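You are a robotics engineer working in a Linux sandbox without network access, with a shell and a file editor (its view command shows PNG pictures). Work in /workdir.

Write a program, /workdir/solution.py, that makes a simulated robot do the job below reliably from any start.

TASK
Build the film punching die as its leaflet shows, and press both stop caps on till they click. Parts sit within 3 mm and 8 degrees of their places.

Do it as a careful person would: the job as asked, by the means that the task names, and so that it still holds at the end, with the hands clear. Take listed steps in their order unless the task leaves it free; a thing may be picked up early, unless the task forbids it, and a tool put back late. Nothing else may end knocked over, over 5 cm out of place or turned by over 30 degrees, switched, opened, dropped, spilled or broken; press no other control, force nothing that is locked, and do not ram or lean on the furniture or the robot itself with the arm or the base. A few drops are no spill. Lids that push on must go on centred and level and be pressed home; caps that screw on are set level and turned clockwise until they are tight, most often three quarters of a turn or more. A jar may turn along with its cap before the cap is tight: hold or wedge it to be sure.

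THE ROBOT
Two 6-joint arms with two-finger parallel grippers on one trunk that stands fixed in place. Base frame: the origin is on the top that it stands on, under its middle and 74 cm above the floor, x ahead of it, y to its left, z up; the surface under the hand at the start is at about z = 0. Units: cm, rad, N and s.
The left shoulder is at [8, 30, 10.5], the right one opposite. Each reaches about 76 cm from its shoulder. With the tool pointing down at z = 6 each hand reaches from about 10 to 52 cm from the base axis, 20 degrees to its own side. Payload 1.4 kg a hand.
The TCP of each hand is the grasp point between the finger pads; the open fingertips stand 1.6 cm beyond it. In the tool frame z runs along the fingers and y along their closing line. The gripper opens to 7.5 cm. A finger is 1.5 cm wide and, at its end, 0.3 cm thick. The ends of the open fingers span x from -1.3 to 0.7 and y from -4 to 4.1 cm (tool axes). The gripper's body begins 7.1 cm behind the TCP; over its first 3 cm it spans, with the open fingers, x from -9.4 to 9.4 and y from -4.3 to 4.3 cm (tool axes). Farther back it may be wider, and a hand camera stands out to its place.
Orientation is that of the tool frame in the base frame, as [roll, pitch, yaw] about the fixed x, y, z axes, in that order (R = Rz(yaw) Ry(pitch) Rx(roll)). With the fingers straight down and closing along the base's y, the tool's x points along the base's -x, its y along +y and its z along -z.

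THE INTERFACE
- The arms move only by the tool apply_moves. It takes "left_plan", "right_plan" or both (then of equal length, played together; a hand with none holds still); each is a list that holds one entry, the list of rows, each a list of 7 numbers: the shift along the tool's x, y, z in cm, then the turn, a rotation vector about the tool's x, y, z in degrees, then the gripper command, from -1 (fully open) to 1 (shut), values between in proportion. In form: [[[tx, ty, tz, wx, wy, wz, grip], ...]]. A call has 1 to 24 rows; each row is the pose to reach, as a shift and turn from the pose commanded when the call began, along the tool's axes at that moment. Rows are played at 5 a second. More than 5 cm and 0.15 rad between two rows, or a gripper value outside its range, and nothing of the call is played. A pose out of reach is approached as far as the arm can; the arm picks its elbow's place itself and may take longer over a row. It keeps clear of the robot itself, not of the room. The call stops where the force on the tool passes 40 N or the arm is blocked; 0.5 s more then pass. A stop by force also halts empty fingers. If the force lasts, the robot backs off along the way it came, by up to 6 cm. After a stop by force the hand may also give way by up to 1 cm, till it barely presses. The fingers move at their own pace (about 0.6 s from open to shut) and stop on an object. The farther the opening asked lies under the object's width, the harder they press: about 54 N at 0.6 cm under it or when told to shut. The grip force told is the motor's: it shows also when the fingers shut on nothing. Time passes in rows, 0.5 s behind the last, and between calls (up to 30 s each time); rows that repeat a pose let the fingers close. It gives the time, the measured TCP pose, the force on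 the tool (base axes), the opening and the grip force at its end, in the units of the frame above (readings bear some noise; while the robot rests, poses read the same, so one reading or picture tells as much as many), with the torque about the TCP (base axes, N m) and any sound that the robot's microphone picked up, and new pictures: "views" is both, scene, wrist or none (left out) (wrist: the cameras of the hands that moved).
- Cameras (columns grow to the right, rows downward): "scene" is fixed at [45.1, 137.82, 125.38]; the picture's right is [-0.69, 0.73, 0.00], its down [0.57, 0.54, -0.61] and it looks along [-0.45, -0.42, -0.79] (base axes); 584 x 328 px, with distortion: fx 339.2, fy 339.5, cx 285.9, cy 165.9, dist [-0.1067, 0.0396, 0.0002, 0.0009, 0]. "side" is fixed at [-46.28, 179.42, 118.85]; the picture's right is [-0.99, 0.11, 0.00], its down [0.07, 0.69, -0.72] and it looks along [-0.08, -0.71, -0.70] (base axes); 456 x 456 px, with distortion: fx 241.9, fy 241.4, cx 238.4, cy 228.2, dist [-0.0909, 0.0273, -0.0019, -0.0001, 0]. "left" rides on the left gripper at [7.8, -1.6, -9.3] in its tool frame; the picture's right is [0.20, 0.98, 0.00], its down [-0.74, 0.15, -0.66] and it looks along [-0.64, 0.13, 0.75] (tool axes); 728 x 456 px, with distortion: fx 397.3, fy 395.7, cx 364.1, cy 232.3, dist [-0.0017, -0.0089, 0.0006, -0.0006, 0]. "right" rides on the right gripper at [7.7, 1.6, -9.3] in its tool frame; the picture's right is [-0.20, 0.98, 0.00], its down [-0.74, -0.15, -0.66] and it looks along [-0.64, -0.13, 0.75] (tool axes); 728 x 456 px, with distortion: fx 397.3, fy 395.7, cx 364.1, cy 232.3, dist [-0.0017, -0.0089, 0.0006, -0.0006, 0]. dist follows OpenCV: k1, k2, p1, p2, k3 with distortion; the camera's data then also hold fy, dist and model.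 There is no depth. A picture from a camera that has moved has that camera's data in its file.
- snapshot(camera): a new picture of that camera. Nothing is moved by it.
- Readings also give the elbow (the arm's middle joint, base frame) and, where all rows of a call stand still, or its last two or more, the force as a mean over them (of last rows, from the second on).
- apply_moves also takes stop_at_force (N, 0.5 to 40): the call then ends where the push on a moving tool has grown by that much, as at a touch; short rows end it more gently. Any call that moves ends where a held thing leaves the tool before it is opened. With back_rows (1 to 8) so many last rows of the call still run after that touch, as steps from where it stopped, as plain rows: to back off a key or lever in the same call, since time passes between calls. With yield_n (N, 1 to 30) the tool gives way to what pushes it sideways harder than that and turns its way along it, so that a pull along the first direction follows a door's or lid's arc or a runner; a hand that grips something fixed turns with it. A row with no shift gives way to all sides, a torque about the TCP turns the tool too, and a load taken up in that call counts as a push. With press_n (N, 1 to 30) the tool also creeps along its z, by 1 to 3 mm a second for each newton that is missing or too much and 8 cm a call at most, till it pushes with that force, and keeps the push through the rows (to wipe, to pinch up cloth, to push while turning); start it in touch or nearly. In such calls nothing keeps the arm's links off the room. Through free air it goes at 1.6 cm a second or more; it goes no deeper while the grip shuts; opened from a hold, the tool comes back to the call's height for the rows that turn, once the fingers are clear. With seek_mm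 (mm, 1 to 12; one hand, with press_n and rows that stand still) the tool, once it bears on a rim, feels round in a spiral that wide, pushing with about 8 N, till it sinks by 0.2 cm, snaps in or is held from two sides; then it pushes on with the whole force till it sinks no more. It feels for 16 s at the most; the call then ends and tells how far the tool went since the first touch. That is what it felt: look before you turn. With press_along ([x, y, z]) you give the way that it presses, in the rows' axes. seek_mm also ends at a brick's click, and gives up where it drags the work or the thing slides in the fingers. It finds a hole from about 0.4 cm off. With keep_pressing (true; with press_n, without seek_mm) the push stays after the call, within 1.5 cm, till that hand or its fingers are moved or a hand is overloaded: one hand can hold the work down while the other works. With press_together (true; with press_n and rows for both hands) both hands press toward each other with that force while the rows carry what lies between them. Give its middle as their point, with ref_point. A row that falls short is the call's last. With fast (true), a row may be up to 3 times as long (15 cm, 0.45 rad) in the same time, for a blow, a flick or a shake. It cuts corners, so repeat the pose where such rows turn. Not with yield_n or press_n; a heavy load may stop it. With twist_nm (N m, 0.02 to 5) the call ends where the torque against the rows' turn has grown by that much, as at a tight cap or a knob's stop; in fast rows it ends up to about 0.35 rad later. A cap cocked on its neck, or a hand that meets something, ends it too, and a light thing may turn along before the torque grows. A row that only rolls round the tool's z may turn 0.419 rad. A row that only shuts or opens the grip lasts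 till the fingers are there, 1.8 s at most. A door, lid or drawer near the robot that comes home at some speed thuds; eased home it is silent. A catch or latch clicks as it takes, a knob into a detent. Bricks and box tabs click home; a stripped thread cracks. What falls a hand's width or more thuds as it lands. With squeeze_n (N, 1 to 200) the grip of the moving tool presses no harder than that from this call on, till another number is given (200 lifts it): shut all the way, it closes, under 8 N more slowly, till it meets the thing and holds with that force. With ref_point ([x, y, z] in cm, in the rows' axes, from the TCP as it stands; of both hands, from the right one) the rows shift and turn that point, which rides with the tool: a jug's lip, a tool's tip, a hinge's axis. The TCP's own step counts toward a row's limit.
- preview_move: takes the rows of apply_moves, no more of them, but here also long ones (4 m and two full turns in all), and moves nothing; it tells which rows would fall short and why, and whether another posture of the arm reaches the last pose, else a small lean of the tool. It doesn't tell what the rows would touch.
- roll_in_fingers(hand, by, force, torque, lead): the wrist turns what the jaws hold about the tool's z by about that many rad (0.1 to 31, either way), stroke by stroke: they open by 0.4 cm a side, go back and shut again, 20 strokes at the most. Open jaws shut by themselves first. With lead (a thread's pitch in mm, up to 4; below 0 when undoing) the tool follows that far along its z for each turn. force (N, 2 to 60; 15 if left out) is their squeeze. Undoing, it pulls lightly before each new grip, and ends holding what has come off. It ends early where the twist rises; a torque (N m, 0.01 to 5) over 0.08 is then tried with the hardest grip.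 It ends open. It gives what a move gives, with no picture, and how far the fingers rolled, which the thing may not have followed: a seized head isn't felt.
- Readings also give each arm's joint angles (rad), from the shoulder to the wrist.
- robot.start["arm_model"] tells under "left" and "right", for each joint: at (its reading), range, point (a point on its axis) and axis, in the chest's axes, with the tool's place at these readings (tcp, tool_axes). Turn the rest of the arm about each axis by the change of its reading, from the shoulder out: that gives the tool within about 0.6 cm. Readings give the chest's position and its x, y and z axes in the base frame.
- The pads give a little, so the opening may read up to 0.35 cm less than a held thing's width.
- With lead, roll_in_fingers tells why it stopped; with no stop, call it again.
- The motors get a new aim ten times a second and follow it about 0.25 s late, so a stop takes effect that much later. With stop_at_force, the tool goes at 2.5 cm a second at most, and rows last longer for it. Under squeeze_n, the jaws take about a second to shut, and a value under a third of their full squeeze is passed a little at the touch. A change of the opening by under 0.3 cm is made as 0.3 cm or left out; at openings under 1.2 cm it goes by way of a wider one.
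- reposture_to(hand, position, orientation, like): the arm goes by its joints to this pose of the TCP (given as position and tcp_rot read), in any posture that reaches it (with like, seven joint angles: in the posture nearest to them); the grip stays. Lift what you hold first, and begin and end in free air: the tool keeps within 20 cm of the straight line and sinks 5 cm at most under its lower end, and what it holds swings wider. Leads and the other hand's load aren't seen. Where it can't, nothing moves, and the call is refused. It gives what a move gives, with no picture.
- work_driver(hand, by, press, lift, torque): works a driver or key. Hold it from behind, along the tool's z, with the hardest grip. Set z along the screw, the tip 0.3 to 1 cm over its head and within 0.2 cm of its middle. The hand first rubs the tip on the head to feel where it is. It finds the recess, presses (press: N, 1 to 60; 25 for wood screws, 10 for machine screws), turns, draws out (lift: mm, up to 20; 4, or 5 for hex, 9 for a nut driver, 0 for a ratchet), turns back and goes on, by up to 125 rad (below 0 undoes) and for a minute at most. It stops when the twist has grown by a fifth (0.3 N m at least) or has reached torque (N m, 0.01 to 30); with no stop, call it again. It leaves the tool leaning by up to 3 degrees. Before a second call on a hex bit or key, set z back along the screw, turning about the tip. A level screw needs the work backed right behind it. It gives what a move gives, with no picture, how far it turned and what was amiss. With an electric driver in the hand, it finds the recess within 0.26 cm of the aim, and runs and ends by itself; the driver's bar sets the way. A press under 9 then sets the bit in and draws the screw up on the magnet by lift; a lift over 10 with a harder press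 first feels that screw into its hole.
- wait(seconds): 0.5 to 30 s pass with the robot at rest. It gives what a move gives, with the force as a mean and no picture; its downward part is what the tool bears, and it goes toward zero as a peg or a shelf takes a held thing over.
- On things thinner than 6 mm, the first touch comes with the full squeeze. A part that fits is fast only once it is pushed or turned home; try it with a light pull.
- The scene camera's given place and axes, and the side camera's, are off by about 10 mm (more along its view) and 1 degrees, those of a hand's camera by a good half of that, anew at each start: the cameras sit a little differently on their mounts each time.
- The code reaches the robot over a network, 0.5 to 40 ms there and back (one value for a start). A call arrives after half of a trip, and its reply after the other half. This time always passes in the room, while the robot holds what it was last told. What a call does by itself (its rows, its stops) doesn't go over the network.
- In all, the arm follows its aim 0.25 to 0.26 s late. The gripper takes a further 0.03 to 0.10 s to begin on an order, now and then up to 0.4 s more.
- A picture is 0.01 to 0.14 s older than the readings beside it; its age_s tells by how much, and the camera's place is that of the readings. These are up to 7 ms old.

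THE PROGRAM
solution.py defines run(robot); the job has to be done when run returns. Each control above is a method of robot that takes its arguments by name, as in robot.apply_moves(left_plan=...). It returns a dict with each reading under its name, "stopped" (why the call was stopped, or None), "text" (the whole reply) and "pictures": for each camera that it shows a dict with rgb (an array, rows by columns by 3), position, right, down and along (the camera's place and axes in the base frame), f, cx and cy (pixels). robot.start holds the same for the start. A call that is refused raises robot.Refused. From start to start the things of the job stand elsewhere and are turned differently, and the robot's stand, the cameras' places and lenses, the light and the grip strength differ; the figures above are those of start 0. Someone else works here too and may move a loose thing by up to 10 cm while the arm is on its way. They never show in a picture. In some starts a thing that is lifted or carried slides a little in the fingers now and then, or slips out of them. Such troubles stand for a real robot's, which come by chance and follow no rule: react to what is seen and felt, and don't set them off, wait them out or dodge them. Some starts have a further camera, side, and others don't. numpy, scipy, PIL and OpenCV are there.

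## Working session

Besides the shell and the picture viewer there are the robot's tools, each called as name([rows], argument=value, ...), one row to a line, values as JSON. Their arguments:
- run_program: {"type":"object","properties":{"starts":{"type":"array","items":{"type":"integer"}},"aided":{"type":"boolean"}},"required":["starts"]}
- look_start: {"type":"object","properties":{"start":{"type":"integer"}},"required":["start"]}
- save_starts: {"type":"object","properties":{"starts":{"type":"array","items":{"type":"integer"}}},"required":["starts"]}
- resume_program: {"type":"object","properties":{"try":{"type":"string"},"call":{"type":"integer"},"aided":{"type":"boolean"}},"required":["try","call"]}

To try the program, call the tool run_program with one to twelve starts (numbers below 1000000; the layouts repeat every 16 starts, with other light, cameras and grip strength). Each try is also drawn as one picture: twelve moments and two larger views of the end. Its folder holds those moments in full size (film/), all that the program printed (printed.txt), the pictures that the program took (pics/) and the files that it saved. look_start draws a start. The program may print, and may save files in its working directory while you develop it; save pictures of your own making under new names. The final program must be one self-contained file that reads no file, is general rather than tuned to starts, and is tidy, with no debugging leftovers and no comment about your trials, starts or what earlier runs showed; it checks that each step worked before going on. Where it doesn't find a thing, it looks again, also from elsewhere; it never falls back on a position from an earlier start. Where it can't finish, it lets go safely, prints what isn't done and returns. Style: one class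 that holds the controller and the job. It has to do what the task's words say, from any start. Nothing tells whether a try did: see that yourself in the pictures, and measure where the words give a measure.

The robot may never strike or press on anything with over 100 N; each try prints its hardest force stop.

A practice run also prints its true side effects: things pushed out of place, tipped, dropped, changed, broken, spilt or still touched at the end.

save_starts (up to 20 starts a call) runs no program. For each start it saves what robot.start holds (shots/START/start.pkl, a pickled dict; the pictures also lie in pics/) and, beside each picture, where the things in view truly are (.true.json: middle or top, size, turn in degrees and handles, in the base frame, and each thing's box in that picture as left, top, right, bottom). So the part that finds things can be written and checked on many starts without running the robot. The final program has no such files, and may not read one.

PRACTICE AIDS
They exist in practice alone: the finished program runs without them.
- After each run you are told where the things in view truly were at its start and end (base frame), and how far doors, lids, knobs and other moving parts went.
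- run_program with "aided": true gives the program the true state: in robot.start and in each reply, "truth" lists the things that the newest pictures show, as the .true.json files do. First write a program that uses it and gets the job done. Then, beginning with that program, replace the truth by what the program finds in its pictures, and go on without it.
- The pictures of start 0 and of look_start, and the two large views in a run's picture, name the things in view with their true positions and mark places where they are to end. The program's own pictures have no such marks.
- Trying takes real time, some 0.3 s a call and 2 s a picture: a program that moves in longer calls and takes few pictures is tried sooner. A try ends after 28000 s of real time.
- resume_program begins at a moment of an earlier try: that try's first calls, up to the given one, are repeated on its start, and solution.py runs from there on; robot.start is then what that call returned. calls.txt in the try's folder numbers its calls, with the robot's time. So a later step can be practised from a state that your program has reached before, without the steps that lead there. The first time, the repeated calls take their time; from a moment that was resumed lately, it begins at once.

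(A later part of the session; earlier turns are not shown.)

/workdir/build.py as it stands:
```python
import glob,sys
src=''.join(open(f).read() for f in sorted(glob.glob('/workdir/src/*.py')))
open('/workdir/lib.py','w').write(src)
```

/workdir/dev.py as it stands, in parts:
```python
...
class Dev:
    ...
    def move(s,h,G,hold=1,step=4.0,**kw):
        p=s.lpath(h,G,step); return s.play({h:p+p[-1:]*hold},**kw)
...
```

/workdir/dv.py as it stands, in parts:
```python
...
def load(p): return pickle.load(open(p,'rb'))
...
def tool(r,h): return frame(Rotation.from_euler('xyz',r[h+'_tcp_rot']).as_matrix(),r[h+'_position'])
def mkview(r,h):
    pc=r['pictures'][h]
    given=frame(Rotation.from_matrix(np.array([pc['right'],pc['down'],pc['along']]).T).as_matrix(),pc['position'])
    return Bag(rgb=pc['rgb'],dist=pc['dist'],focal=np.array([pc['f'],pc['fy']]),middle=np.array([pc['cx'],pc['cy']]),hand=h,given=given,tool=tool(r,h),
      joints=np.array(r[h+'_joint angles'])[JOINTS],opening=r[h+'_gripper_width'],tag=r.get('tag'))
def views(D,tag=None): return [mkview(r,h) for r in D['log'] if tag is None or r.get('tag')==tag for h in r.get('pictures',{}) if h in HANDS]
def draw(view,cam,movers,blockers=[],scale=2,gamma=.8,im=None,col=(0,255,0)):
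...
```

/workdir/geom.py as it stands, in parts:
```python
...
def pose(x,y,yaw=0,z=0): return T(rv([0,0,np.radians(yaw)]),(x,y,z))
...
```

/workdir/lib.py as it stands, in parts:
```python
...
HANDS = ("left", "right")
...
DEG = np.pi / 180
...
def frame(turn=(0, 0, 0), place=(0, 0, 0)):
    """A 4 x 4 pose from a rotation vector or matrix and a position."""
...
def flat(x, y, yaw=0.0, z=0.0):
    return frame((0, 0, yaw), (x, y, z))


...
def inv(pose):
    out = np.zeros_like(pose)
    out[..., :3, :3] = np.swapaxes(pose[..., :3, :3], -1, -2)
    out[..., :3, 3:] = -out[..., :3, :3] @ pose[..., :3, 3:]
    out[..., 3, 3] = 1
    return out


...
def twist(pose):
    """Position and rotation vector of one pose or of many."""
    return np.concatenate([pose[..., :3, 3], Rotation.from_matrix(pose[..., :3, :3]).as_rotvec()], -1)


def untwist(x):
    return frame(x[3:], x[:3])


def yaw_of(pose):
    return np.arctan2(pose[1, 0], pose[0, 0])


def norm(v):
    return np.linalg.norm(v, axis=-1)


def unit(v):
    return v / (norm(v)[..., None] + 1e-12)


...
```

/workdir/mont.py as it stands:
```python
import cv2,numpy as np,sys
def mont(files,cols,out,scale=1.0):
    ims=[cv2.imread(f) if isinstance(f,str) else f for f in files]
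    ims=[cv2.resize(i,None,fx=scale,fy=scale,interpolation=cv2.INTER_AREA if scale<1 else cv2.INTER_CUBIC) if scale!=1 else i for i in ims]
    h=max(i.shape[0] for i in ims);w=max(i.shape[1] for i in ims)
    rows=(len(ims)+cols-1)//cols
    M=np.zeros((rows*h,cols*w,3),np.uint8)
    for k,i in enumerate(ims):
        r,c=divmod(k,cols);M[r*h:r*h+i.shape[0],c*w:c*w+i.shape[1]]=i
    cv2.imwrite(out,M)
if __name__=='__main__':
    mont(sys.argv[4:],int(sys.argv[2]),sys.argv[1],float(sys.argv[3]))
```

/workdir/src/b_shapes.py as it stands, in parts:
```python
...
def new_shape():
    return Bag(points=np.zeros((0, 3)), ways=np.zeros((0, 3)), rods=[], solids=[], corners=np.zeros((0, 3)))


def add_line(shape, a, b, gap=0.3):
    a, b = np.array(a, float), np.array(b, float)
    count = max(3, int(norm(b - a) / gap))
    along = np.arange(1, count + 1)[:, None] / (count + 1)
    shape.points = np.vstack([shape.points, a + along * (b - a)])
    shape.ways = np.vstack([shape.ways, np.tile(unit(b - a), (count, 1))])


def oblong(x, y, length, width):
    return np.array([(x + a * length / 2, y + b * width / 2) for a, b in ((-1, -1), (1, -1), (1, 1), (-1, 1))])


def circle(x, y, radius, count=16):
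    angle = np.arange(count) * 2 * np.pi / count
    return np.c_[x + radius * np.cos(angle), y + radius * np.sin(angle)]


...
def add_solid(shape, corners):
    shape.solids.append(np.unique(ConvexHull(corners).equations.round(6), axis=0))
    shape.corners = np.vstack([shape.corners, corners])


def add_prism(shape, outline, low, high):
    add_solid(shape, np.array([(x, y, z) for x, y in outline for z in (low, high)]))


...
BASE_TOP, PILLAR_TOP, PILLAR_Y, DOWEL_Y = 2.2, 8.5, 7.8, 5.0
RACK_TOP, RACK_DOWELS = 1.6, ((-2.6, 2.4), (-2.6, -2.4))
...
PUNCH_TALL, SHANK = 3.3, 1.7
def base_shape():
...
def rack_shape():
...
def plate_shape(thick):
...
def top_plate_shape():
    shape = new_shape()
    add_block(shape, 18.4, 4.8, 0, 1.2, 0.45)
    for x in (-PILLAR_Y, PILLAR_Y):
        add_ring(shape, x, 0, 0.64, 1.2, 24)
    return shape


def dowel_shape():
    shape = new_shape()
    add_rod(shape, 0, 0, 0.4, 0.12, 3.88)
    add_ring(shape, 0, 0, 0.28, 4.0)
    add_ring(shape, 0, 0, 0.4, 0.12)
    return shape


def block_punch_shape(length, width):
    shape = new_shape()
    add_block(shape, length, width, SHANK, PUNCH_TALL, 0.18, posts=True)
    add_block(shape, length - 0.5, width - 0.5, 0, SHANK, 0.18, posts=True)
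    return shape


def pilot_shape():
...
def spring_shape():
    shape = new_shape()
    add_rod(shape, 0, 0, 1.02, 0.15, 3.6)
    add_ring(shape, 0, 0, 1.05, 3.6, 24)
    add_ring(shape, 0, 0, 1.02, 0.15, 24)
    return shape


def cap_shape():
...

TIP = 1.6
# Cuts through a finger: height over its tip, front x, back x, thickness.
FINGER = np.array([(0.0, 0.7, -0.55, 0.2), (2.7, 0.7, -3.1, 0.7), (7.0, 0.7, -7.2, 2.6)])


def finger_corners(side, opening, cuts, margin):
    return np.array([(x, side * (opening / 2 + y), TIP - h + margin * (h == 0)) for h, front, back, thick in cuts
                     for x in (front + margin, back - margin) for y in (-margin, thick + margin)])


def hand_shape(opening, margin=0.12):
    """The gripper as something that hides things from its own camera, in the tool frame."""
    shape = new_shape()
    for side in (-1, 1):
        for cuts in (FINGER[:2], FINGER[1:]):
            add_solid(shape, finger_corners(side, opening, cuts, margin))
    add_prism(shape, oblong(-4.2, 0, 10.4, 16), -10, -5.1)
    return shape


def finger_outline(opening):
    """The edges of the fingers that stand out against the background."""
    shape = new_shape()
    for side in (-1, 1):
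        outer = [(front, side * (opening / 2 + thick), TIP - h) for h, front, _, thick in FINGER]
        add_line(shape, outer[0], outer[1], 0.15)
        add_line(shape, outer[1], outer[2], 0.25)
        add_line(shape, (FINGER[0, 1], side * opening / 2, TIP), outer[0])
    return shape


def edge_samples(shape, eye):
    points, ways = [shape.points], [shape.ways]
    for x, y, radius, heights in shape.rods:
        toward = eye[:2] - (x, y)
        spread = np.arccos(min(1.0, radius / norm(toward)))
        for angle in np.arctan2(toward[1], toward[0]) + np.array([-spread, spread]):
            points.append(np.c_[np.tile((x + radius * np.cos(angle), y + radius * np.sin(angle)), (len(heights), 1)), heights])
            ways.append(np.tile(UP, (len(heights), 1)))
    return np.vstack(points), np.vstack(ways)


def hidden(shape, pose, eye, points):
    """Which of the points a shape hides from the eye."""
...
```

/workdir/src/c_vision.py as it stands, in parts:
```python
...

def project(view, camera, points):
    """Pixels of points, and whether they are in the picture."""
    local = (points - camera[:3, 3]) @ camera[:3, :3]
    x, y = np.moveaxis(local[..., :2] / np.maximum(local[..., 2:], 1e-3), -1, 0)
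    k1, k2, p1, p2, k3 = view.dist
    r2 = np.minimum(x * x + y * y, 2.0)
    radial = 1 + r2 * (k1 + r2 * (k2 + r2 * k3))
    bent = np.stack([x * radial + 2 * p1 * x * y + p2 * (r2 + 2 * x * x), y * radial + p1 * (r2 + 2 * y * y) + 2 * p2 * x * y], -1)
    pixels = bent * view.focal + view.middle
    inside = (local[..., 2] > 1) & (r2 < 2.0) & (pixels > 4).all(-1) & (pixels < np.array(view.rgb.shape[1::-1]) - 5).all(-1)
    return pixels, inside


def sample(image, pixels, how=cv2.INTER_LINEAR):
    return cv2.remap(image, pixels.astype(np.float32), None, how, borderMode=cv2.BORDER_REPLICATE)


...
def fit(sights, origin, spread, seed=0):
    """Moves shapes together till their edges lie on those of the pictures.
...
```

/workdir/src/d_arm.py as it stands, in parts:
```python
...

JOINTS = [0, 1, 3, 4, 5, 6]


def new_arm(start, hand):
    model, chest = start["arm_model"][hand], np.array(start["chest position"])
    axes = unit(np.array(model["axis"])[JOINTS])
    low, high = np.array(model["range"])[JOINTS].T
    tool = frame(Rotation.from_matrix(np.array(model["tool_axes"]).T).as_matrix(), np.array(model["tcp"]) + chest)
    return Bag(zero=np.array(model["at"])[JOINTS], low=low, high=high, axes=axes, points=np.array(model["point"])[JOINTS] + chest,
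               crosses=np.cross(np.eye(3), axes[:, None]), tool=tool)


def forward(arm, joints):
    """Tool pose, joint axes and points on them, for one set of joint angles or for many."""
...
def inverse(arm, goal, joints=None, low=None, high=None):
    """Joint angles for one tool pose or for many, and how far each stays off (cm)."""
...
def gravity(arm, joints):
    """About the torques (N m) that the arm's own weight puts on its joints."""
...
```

View /workdir/v/a.png

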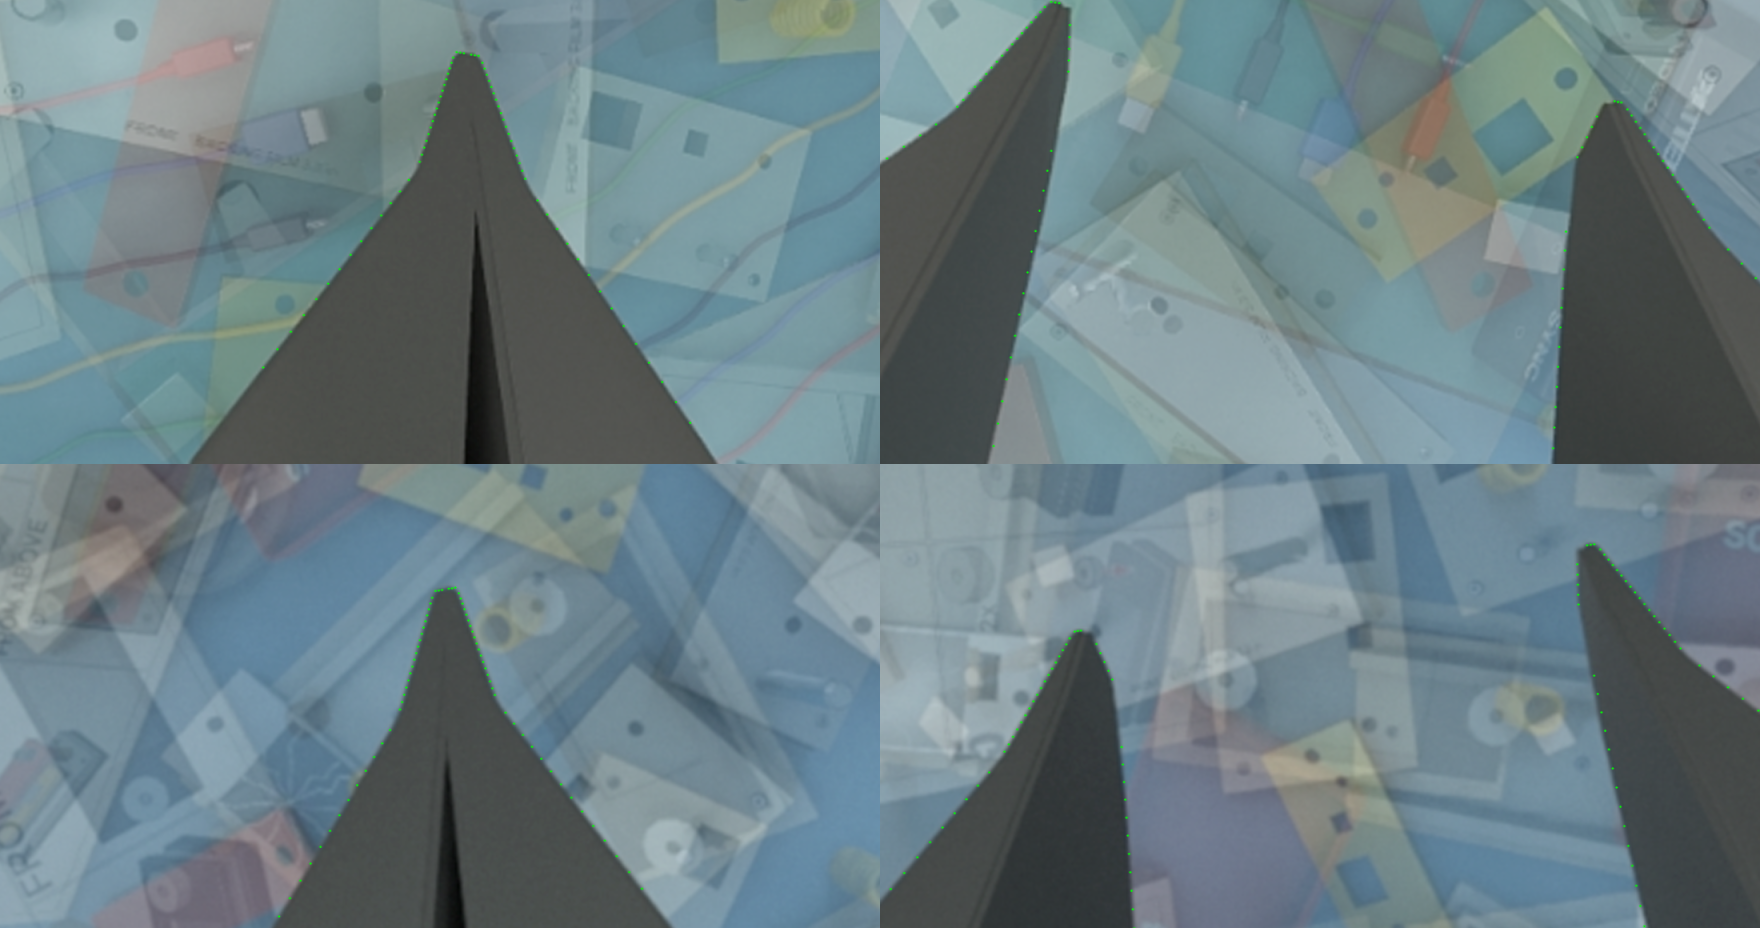

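```bash
cd /workdir; python3 - <<'E'
p='src/b_shapes.py';s=open(p).read()
a=s.index("TIP = 1.6");b=s.index("def edge_samples")
s=s[:a]+'''TIP = 1.6
# Cuts through a finger: height over its tip, front x, back x, thickness.
FINGER = np.array([(0.0, 0.7, -0.8, 0.174), (2.674, 0.728, -3.1, 0.638), (6.0, 0.763, -6.2, 2.012), (8.7, 0.8, -9.4, 3.1)])


def hand_shape(opening, margin=0.08):
    """The gripper as something that hides things from its own camera, in the tool frame."""
    shape = new_shape()
    for side in (-1, 1):
        for cuts in (FINGER[:2], FINGER[1:]):
            add_solid(shape, np.array([(x, side * (opening / 2 + y), TIP - h + margin * (h == 0)) for h, front, back, thick in cuts
                                       for x in (front + margin, back - margin) for y in (-0.1 - margin, thick + margin)]))
    add_prism(shape, oblong(-4.2, 0, 10.6, 14), -10, -5.3)
    return shape


def finger_outline(opening):
    """The edges of the fingers that stand out against the background."""
    shape = new_shape()
    for side in (-1, 1):
        pad = side * opening / 2
        outer = [(front, pad + side * thick, TIP - h) for h, front, _, thick in FINGER]
        add_line(shape, outer[0], outer[1], 0.15)
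        add_line(shape, outer[1], outer[2], 0.25)
        add_line(shape, (0.7, pad, TIP + 0.018), (0.7, pad + side * 0.2, TIP + 0.018))
        if opening > 5:
            add_line(shape, (-1.134, pad, TIP - 0.3), (-3.839, pad + side * 0.017, TIP - 4))
            add_line(shape, (0.6, pad - side * 0.1, TIP), (-0.5, pad - side * 0.1, TIP), 0.2)
    return shape


'''+s[b:]
s+='''

def kind(shape, colour, top, outline, turns, tall=None):
    """What a thing looks like from above: its colour, the height and outline of its top, and in how
    many turns it looks alike (0: round)."""
    return Bag(shape=shape, colour=colour, top=top, outline=outline, turns=turns)


KINDS = {
    "base": kind(base_shape(), "pale", BASE_TOP, oblong(0, 0, 8.4, 19.2), 2),
    "rack": kind(rack_shape(), "pale", RACK_TOP, oblong(0, 0, 8.8, 13.2), 1),
    "dowel": kind(dowel_shape(), "pale", 4.0, circle(0, 0, 0.4), 0),
    "die plate": kind(plate_shape(1.0), "dark", 1.0, oblong(0, 0, 12, 5.6), 1),
    "guide plate": kind(plate_shape(0.8), "yellow", 0.8, oblong(0, 0, 12, 5.6), 1),
    "pilot punch": kind(pilot_shape(), "pale", PUNCH_TALL, circle(0, 0, 0.65), 0),
    "square punch": kind(block_punch_shape(1.5, 1.5), "pale", PUNCH_TALL, oblong(0, 0, 1.5, 1.5), 4),
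    "window punch": kind(block_punch_shape(3.0, 2.6), "pale", PUNCH_TALL, oblong(0, 0, 3.0, 2.6), 2),
    "spring": kind(spring_shape(), "yellow", 3.6, circle(0, 0, 1.05), 0),
    "top plate": kind(top_plate_shape(), "red", 1.2, oblong(0, 0, 18.4, 4.8), 2),
    "cap": kind(cap_shape(), "dark", 1.6, circle(0, 0, 1.0), 0),
}
'''
open(p,'w').write(s)
p='src/c_vision.py';s=open(p).read()
a=s.index("def project");b=s.index("def sample")
s=s[:a]+'''def new_view(picture):
    """A picture without its lens distortion."""
    lens = np.array([(picture["f"], 0, picture["cx"]), (0, picture.get("fy", picture["f"]), picture["cy"]), (0, 0, 1)])
    maps = cv2.initUndistortRectifyMap(lens, np.array(picture.get("dist", np.zeros(5)), float), None, lens, picture["rgb"].shape[1::-1], cv2.CV_32FC1)
    axes = Rotation.from_matrix(np.array([picture["right"], picture["down"], picture["along"]]).T).as_matrix()
    return Bag(rgb=cv2.remap(picture["rgb"], *maps, cv2.INTER_CUBIC, borderMode=cv2.BORDER_REPLICATE), lens=lens,
               given=frame(axes, picture["position"]))


def project(view, camera, points):
    """Pixels of points, and whether they are in the picture."""
    local = (points - camera[:3, 3]) @ camera[:3, :3] @ view.lens.T
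    pixels = local[..., :2] / np.maximum(local[..., 2:], 1e-3)
    return pixels, (local[..., 2] > 1) & (pixels > 4).all(-1) & (pixels < np.array(view.rgb.shape[1::-1]) - 5).all(-1)


'''+s[b:]
s+='''

# ---------------------------------------------------------------- finding things by their colour

COLOURS = ("bench", "pale", "dark", "yellow", "red", "other")


def bench_colour(views):
    logs = np.log(np.concatenate([cv2.blur(view.rgb, (3, 3))[:200:4, ::4].reshape(-1, 3) for view in views]) + 8.0)
    blue = (logs[:, 2] - logs[:, 0] > 0.25) & (logs[:, 2] - logs[:, 1] > 0.05)
    return np.median(logs[blue] if blue.any() else logs, 0)


def colour_labels(view, bench, blockers):
    """For each pixel 1 + its index in COLOURS, or 0 where the blockers (in the camera's frame) hide it."""
    logs = np.log(cv2.GaussianBlur(view.rgb.astype(np.float32), (0, 0), 0.8) + 8) - bench.astype(np.float32)
    red, green, blue = np.moveaxis(logs, -1, 0)
    warm, light = red - blue, logs.mean(-1)
    plain = (np.abs(warm) < 0.1) & (np.abs(light) < 0.6)
    light -= np.median(light[plain]) if plain.mean() > 0.05 else 0
    labels = np.select([red - green > 0.9, (warm > 1.1) & (green - blue > 0.55), (light < -1.1) | (light < -0.33) & (warm > 0.12),
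                        (warm > 0.25) & (red - green > 0.08), (warm < 0.25) & (green - blue < 0.14)], [5, 4, 3, 2, 1], 6).astype(np.uint8)
    rows, columns = np.mgrid[0:labels.shape[0]:4, 0:labels.shape[1]:4] + 1.5
    rays = 13 * np.c_[columns.ravel(), rows.ravel(), np.ones(rows.size)] @ np.linalg.inv(view.lens).T
    mask = np.any([hidden(shape, pose, np.zeros(3), 1.3 * rays) for shape, pose in blockers], 0).reshape(rows.shape).astype(np.uint8)
    labels[cv2.resize(cv2.dilate(mask, None), labels.shape[::-1], interpolation=cv2.INTER_NEAREST) > 0] = 0
    return labels


def new_grid(low, high, cell):
    return Bag(low=np.array(low, float), cell=cell, size=tuple(int(n) for n in np.subtract(high, low) / cell))


def from_above(view, camera, image, grid, z):
    """An image of a view laid onto a grid at height z (rows along y, columns along x)."""
    back = inv(camera)
    plane = np.array([(grid.cell, 0, grid.low[0]), (0, grid.cell, grid.low[1]), (0, 0, z), (0, 0, 1)])
    warp = view.lens @ back[:3] @ plane
    out = cv2.warpPerspective(image, warp, grid.size, flags=cv2.INTER_LINEAR | cv2.WARP_INVERSE_MAP)
    depth = warp[2, 0] * np.arange(grid.size[0]) + warp[2, 1] * np.arange(grid.size[1])[:, None] + warp[2, 2]
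    out[(depth < 1) | (depth > 60)] = 0
    return out


def colour_map(sights, colour, grid, z):
    """From 1, where all views that see a cell show this colour, to -1; 0 where none sees it."""
    total = np.zeros(grid.size[::-1] + (2,), np.float32)
    for view, camera in sights:
        votes = np.stack([view.labels == COLOURS.index(colour) + 1, view.labels > 0], -1).astype(np.float32)
        total += from_above(view, camera, votes, grid, z)
    return (2 * total[..., 0] - total[..., 1]) / np.maximum(total[..., 1], 1)


def find_outline(chart, grid, outline, turns, most=4, least=0.9):
    """Where an outline covers a patch of a colour map and no more: (score up to 2, x, y, yaw), best first."""
    radius = norm(outline).max()
    half = int((radius + 1) / grid.cell) + 1
    rim = cv2.getStructuringElement(cv2.MORPH_ELLIPSE, (2 * max(2, int(0.5 / grid.cell)) + 1,) * 2)
    span = np.pi / 2 if turns == 4 else np.pi
    yaws = np.linspace(0, span, int(span * min(radius, 6) / 0.3), endpoint=False) if turns else [0.0]
    best, angle = np.full(chart.shape, -2, np.float32), np.zeros(chart.shape)
    for yaw in yaws:
        inside = np.zeros((2 * half + 1,) * 2, np.uint8)
        corners = outline @ flat(0, 0, yaw)[:2, :2].T / grid.cell
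        corners -= 0.4 * unit(corners)
        cv2.fillConvexPoly(inside, np.rint((corners + half) * 16).astype(np.int32), 1, shift=4)
        ring = cv2.dilate(inside, rim) - inside
        score = cv2.filter2D(chart, -1, inside / inside.sum() - ring / ring.sum(), borderType=cv2.BORDER_CONSTANT)
        angle[score > best] = yaw
        best = np.maximum(best, score)
    found = []
    while len(found) < most and best.max() > least:
        row, column = np.unravel_index(best.argmax(), best.shape)
        found.append((best[row, column], *(grid.low + grid.cell * np.array([column, row])), angle[row, column]))
        cv2.circle(best, (int(column), int(row)), int(0.8 * radius / grid.cell) + 2, -2, -1)
    return found
'''
open(p,'w').write(s)
p='src/d_arm.py';s=open(p).read()
s=s.replace("crosses=np.cross(np.eye(3), axes[:, None]), tool=tool)","crosses=np.cross(np.eye(3), axes[:, None]), tool=tool, errors=USUAL_ERRORS.copy())")
s=s.replace("JOINTS = [0, 1, 3, 4, 5, 6]\n","""JOINTS = [0, 1, 3, 4, 5, 6]
# An arm's errors: each joint's offset, its sag for each N m, and a twist of the hand on its flange.
USUAL_ERRORS = np.r_[np.zeros(6), np.array([0, 0.15, 0.15, 0.8, 0.8, 0]) * DEG, np.zeros(6)]
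ERROR_SPREAD = np.r_[np.full(6, 2.5 * DEG), np.array([0.01, 0.15, 0.15, 0.5, 0.5, 0.01]) * DEG, np.full(3, 0.3), np.full(3, 0.3 * DEG)]
JOINT_PLAY = np.array([0.1, 0.1, 0.1, 0.15, 0.15, 0.15]) * DEG
""")
s+='''

def true_tool(arm, joints, errors=None, torques=None):
    """Where the tool is when the joints read so."""
    errors = arm.errors if errors is None else errors
    torques = gravity(arm, joints) if torques is None else torques
    return forward(arm, joints + errors[:6] + errors[6:12] * torques)[0] @ untwist(errors[12:])


def joints_for(arm, goal, joints=None):
    """What the joints must read for the tool to be at one pose or many, and how far it stays off."""
    bias = arm.errors[:6] + arm.errors[6:12] * gravity(arm, arm.zero if joints is None else joints)
    goal = goal @ inv(untwist(arm.errors[12:]))
    true, miss = inverse(arm, goal, None if joints is None else joints + bias, arm.low + bias - 0.02, arm.high + bias + 0.02)
    joints = true - arm.errors[:6] - arm.errors[6:12] * gravity(arm, true - bias)
    return joints, miss + 30 * np.maximum(0, np.maximum(arm.low - joints, joints - arm.high).max(-1))


def play_about(arm, joints, origin):
    """Covariance of the twist about origin that the joints' play causes."""
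    _, axes, points = forward(arm, joints)
    effect = np.c_[np.cross(axes, origin[:3, 3] - points) @ origin[:3, :3], axes @ origin[:3, :3]] * JOINT_PLAY[:, None]
    return effect.T @ effect + np.diag(np.square([0.02] * 3 + [0.03 * DEG] * 3))


def new_sighting(arm, view, camera, mark, pose, info):
    """A mark's pose as one picture shows it, with its weights."""
    cover = np.linalg.inv(info + np.diag(1 / np.square([3, 3, 3, 0.3, 0.3, 0.3]))) + play_about(arm, view.joints, pose)
    return Bag(hand=view.hand, joints=view.joints, torques=gravity(arm, view.joints), mark=mark, seen=inv(camera) @ pose,
               weights=np.linalg.inv(np.linalg.cholesky(cover)), miss=0.0)


def calibrate(arms, sightings):
    """Fits the arms' errors and the places of the marks (things that lie flat) to all sightings."""
    marks = list({id(s.mark): s.mark for s in sightings}.values())
    index = {id(mark): k for k, mark in enumerate(marks)}
    size = len(USUAL_ERRORS)
    groups = []
    for k, hand in enumerate(HANDS):
        own = [s for s in sightings if s.hand == hand]
        if own:
            groups.append(Bag(arm=arms[hand], own=own, span=slice(k * size, (k + 1) * size), marks=[index[id(s.mark)] for s in own],
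                              **{name: np.array([getattr(s, name) for s in own]) for name in ("joints", "torques", "seen", "weights")}))

    def misses(x):
        poses = np.array([flat(*place) for place in x[2 * size:].reshape(-1, 3)])
        seen = [true_tool(g.arm, g.joints, x[g.span], g.torques) @ g.arm.mount @ g.seen for g in groups]
        return np.vstack([(g.weights @ twist(inv(pose) @ poses[g.marks])[..., None])[..., 0] for g, pose in zip(groups, seen)])

    x = np.concatenate([arms[hand].errors for hand in HANDS] + [(*mark.pose[:2, 3], yaw_of(mark.pose)) for mark in marks])
    usual = np.r_[USUAL_ERRORS, USUAL_ERRORS, x[2 * size:]]
    prior = np.diag(1 / np.square(np.r_[ERROR_SPREAD, ERROR_SPREAD, np.full(3 * len(marks), 30.0)]))
    for _ in range(12):
        miss = misses(x)
        slopes = np.stack([(misses(x + 1e-5 * way) - miss).ravel() / 1e-5 for way in np.eye(len(x))], 1)
        scale = max(4.0, 1.5 * np.median(norm(miss)))
        weight = np.repeat(1 / (1 + np.square(norm(miss) / scale)), 6)
        normal = slopes.T @ (slopes * weight[:, None]) + prior
        step = np.linalg.solve(normal, prior @ (usual - x) - slopes.T @ (weight * miss.ravel()))
        x = x + step
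        if step @ normal @ step < 0.5:
            break
    for sighting, miss in zip([s for g in groups for s in g.own], norm(misses(x))):
        sighting.miss = miss
    for g in groups:
        g.arm.errors = x[g.span]
    for mark, place in zip(marks, x[2 * size:].reshape(-1, 3)):
        mark.pose = flat(*place)
'''
open(p,'w').write(s)
p='dv.py';s=open(p).read()
a=s.index("def mkview");b=s.index("def views")
s=s[:a]+'''def mkview(r,h):
    v=new_view(r['pictures'][h]);vars(v).update(hand=h,tool=tool(r,h),joints=np.array(r[h+'_joint angles'])[JOINTS],opening=r[h+'_gripper_width'],tag=r.get('tag'));return v
'''+s[b:]
open(p,'w').write(s)
E
cat > cal.py <<'E'
from dv import *
BIG=('base','rack','top plate','guide plate','die plate')
def setup(k,verbose=False):
  D=load(f'runs/011_start{k}/log.pkl');arms={h:new_arm(D['start'],h) for h in HANDS};V=views(D,'survey')
  if k in(0,5): V=[v for v in V if not(v.hand=='right' and v.joints[0]<-.5)]
  for h in HANDS:
    W=[v for v in V if v.hand==h];A=arms[h];mount=inv(W[2].tool)@W[2].given
    U=[Bag(lens=W[0].lens,opening=w,rgb=np.mean([u.rgb for u in W if abs(u.opening-w)<.3],0)) for w in(0,7.5)]
    f=fit([(v,mount,[(finger_outline(v.opening),np.eye(4))],[]) for v in U],mount,np.r_[[.6]*3,[.01]*3]);A.mount=inv(f.move)@mount
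    bench=bench_colour(W)
    for v in W: v.joints=inverse(A,v.tool,v.joints)[0];v.hs=hand_shape(v.opening);v.labels=colour_labels(v,bench,[(v.hs,inv(A.mount))])
  marks={};S=[]
  for v in V:
    A=arms[v.hand];M=true_tool(A,v.joints);cam=M@A.mount;grid=new_grid((0,cam[1,3]-36),(54,cam[1,3]+36),.3)
    for n in BIG:
        K=KINDS[n];best=None
        for sc,x,y,yaw in find_outline(colour_map([(v,cam)],K.colour,grid,K.top),grid,K.outline,K.turns,2,1.1):
            for a in ((0,np.pi) if K.turns==1 else (np.pi*(np.cos(yaw)<0),)):
                P=flat(x,y,yaw+a);f=fit([(v,cam,[(K.shape,P)],[(v.hs,M)])],P,np.r_[.4,.4,1.2,.06,.06,.04]);P=f.move@P
                f=fit([(v,cam,[(K.shape,P)],[(v.hs,M)])],P,np.r_[.1,.1,.5,.03,.03,.01]);P=f.move@P
                if best is None or f.share>best[0].share: best=(f,P,sc)
        if best:
            f,P,sc=best
            if verbose: print(v.hand,v.joints[0].round(1),n,round(sc,2),P[:3,3],round(yaw_of(P)/DEG),round(f.share,2),f.count)
            if f.share>.6 and f.count>80:
                m=marks.setdefault(n,Bag(name=n,pose=flat(*P[:2,3],yaw_of(P))));S.append(new_sighting(A,v,cam,m,P,f.info))
  return D,arms,V,marks,S
if __name__=='__main__':
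  for k in (3,):
    t=time.time();D,arms,V,marks,S=setup(k,True);print(time.time()-t)
    calibrate(arms,S);print(time.time()-t,[round(float(s.miss),1) for s in S])
    for h in HANDS: print(arms[h].errors*np.r_[[57.3]*12,1,1,1,[57.3]*3])
    for n,m in marks.items(): print(n,m.pose[:2,3],yaw_of(m.pose)/DEG)
    pal=np.array([(0,0,0),(200,130,80),(255,255,255),(70,70,70),(0,220,255),(0,0,255),(0,255,0)],'u1')
    mont([x for v in V[6:12:2] for x in (v.rgb[...,::-1].copy(),pal[v.labels])],2,'v/a.png',1)
E
python3 cal.py
```

```text
right 1.1 base 1.4 [29.07  6.76 -0.72] -1 0.55 252
right 1.1 rack 1.6 [ 27.92 -12.48  -0.6 ] -1 0.93 170
right 1.1 top plate 1.64 [39.52  6.73  0.02] 89 0.66 173
right 1.1 die plate 1.25 [14.89 -0.1  -1.36] 140 0.85 207
right 0.6 rack 1.35 [ 34.68 -31.46  -0.18] 89 0.57 185
left -0.8 guide plate 1.51 [32.15 29.87 -1.97] 165 0.92 201
left -0.8 die plate 1.14 [47.29 65.67 -0.48] -4 0.39 207
right 0.0 rack 1.13 [ 33.15 -32.08  -0.87] 89 0.54 200
left -0.2 base 1.62 [26.19 11.69 -1.95] -3 0.84 279
left -0.2 rack 1.15 [26.38 16.24 -1.91] 177 0.4 186
left -0.2 top plate 1.28 [37.27 11.54 -2.63] 87 0.95 122
left -0.2 guide plate 1.61 [33.63 30.55 -1.3 ] 165 0.91 201
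right -0.6 top plate 1.19 [ 28.56 -65.34  -0.28] 0 0.44 172
left 0.5 base 1.2 [27.75 11.25 -1.26] -3 0.85 174
left 0.5 rack 1.4 [27.79  7.97 -2.59] 177 0.54 177
left 0.5 top plate 1.79 [38.79 11.19 -1.35] 87 0.88 168
left 0.5 die plate 1.64 [13.04  3.75 -1.7 ] 138 0.86 201
left 1.0 base 1.25 [28.62 10.23 -0.45] -3 0.84 146
left 1.0 rack 1.2 [ 26.75 -10.14  -1.02] -3 0.93 161
left 1.0 die plate 1.72 [13.96  2.73 -0.97] 138 0.84 201
right -1.5 die plate 1.14 [  5.94 -31.41   0.14] -91 0.31 176
left 1.2 base 1.74 [28.17 11.68 -0.76] -3 0.87 282
left 1.2 rack 1.63 [26.17 -8.62 -1.8 ] -3 0.88 192
left 1.2 top plate 1.13 [39.37 11.39 -1.23] 87 0.97 103
right -0.9 base 1.18 [ 29.63 -28.4   -1.75] 89 0.41 280
right -0.9 rack 1.1 [ 32.58 -29.32  -1.06] 90 0.52 200
left 0.6 base 1.57 [26.58 12.4  -1.42] -3 0.75 270
left 0.6 rack 1.46 [26.49  8.99 -1.65] -2 0.47 209
left 0.6 top plate 1.61 [37.74 12.79 -2.  ] 87 0.62 173
left 0.6 guide plate 1.38 [34.   31.22 -0.5 ] 165 0.96 186
right -0.2 base 1.21 [ 49.39 -37.88  -0.3 ] 0 0.36 285
right -0.2 rack 1.69 [ 24.93 -11.41  -0.9 ] -2 0.6 209
right -0.2 die plate 1.15 [ 52.25 -48.    -1.02] 73 0.41 207
left 0.0 die plate 1.11 [47.53 50.58  1.43] -2 0.45 177
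right 0.4 base 1.18 [ 25.42 -14.54  -0.24] -1 0.3 289
right 0.4 rack 1.78 [ 25.71 -12.33  -1.74] -1 0.94 200
right 1.0 base 1.64 [26.72  6.02  0.33] 0 0.51 286
right 1.0 rack 1.5 [26.99  4.67  0.24] 180 0.48 209
right 1.0 top plate 1.75 [37.55  7.31 -0.24] -90 0.57 173
right 1.0 guide plate 1.33 [33.24 23.31  0.12] 166 0.4 198
15.837214708328247
16.11572790145874 [2.0, 21.2, 3.4, 3.6, 2.9, 8.4, 2.7, 1.0, 2.4, 2.7, 2.3, 3.6, 3.6, 2.2, 2.9, 5.3, 1.8, 20.6, 1.3, 27.1, 2.6]
[-0.44 -0.43 -1.54  0.25 -1.21  3.4   0.    0.15  0.12  0.81  0.72 -0.   -0.21 -0.06 -0.17 -0.03  0.45 -0.04]
[ 0.02 -0.5  -1.32 -0.86 -2.68 -0.12  0.    0.14  0.13  0.78  0.84  0.   -0.22  0.06 -0.12 -0.22 -0.03 -0.01]
rack [ 26.7  -10.05] 0.2031863087519211
top plate [38.65 10.5 ] 90.1234077380897
die plate [13.36  2.06] 140.55839123429837
guide plate [34.14 29.53] 167.81653292775223
base [27.72 10.25] 0.2639915494421877
```

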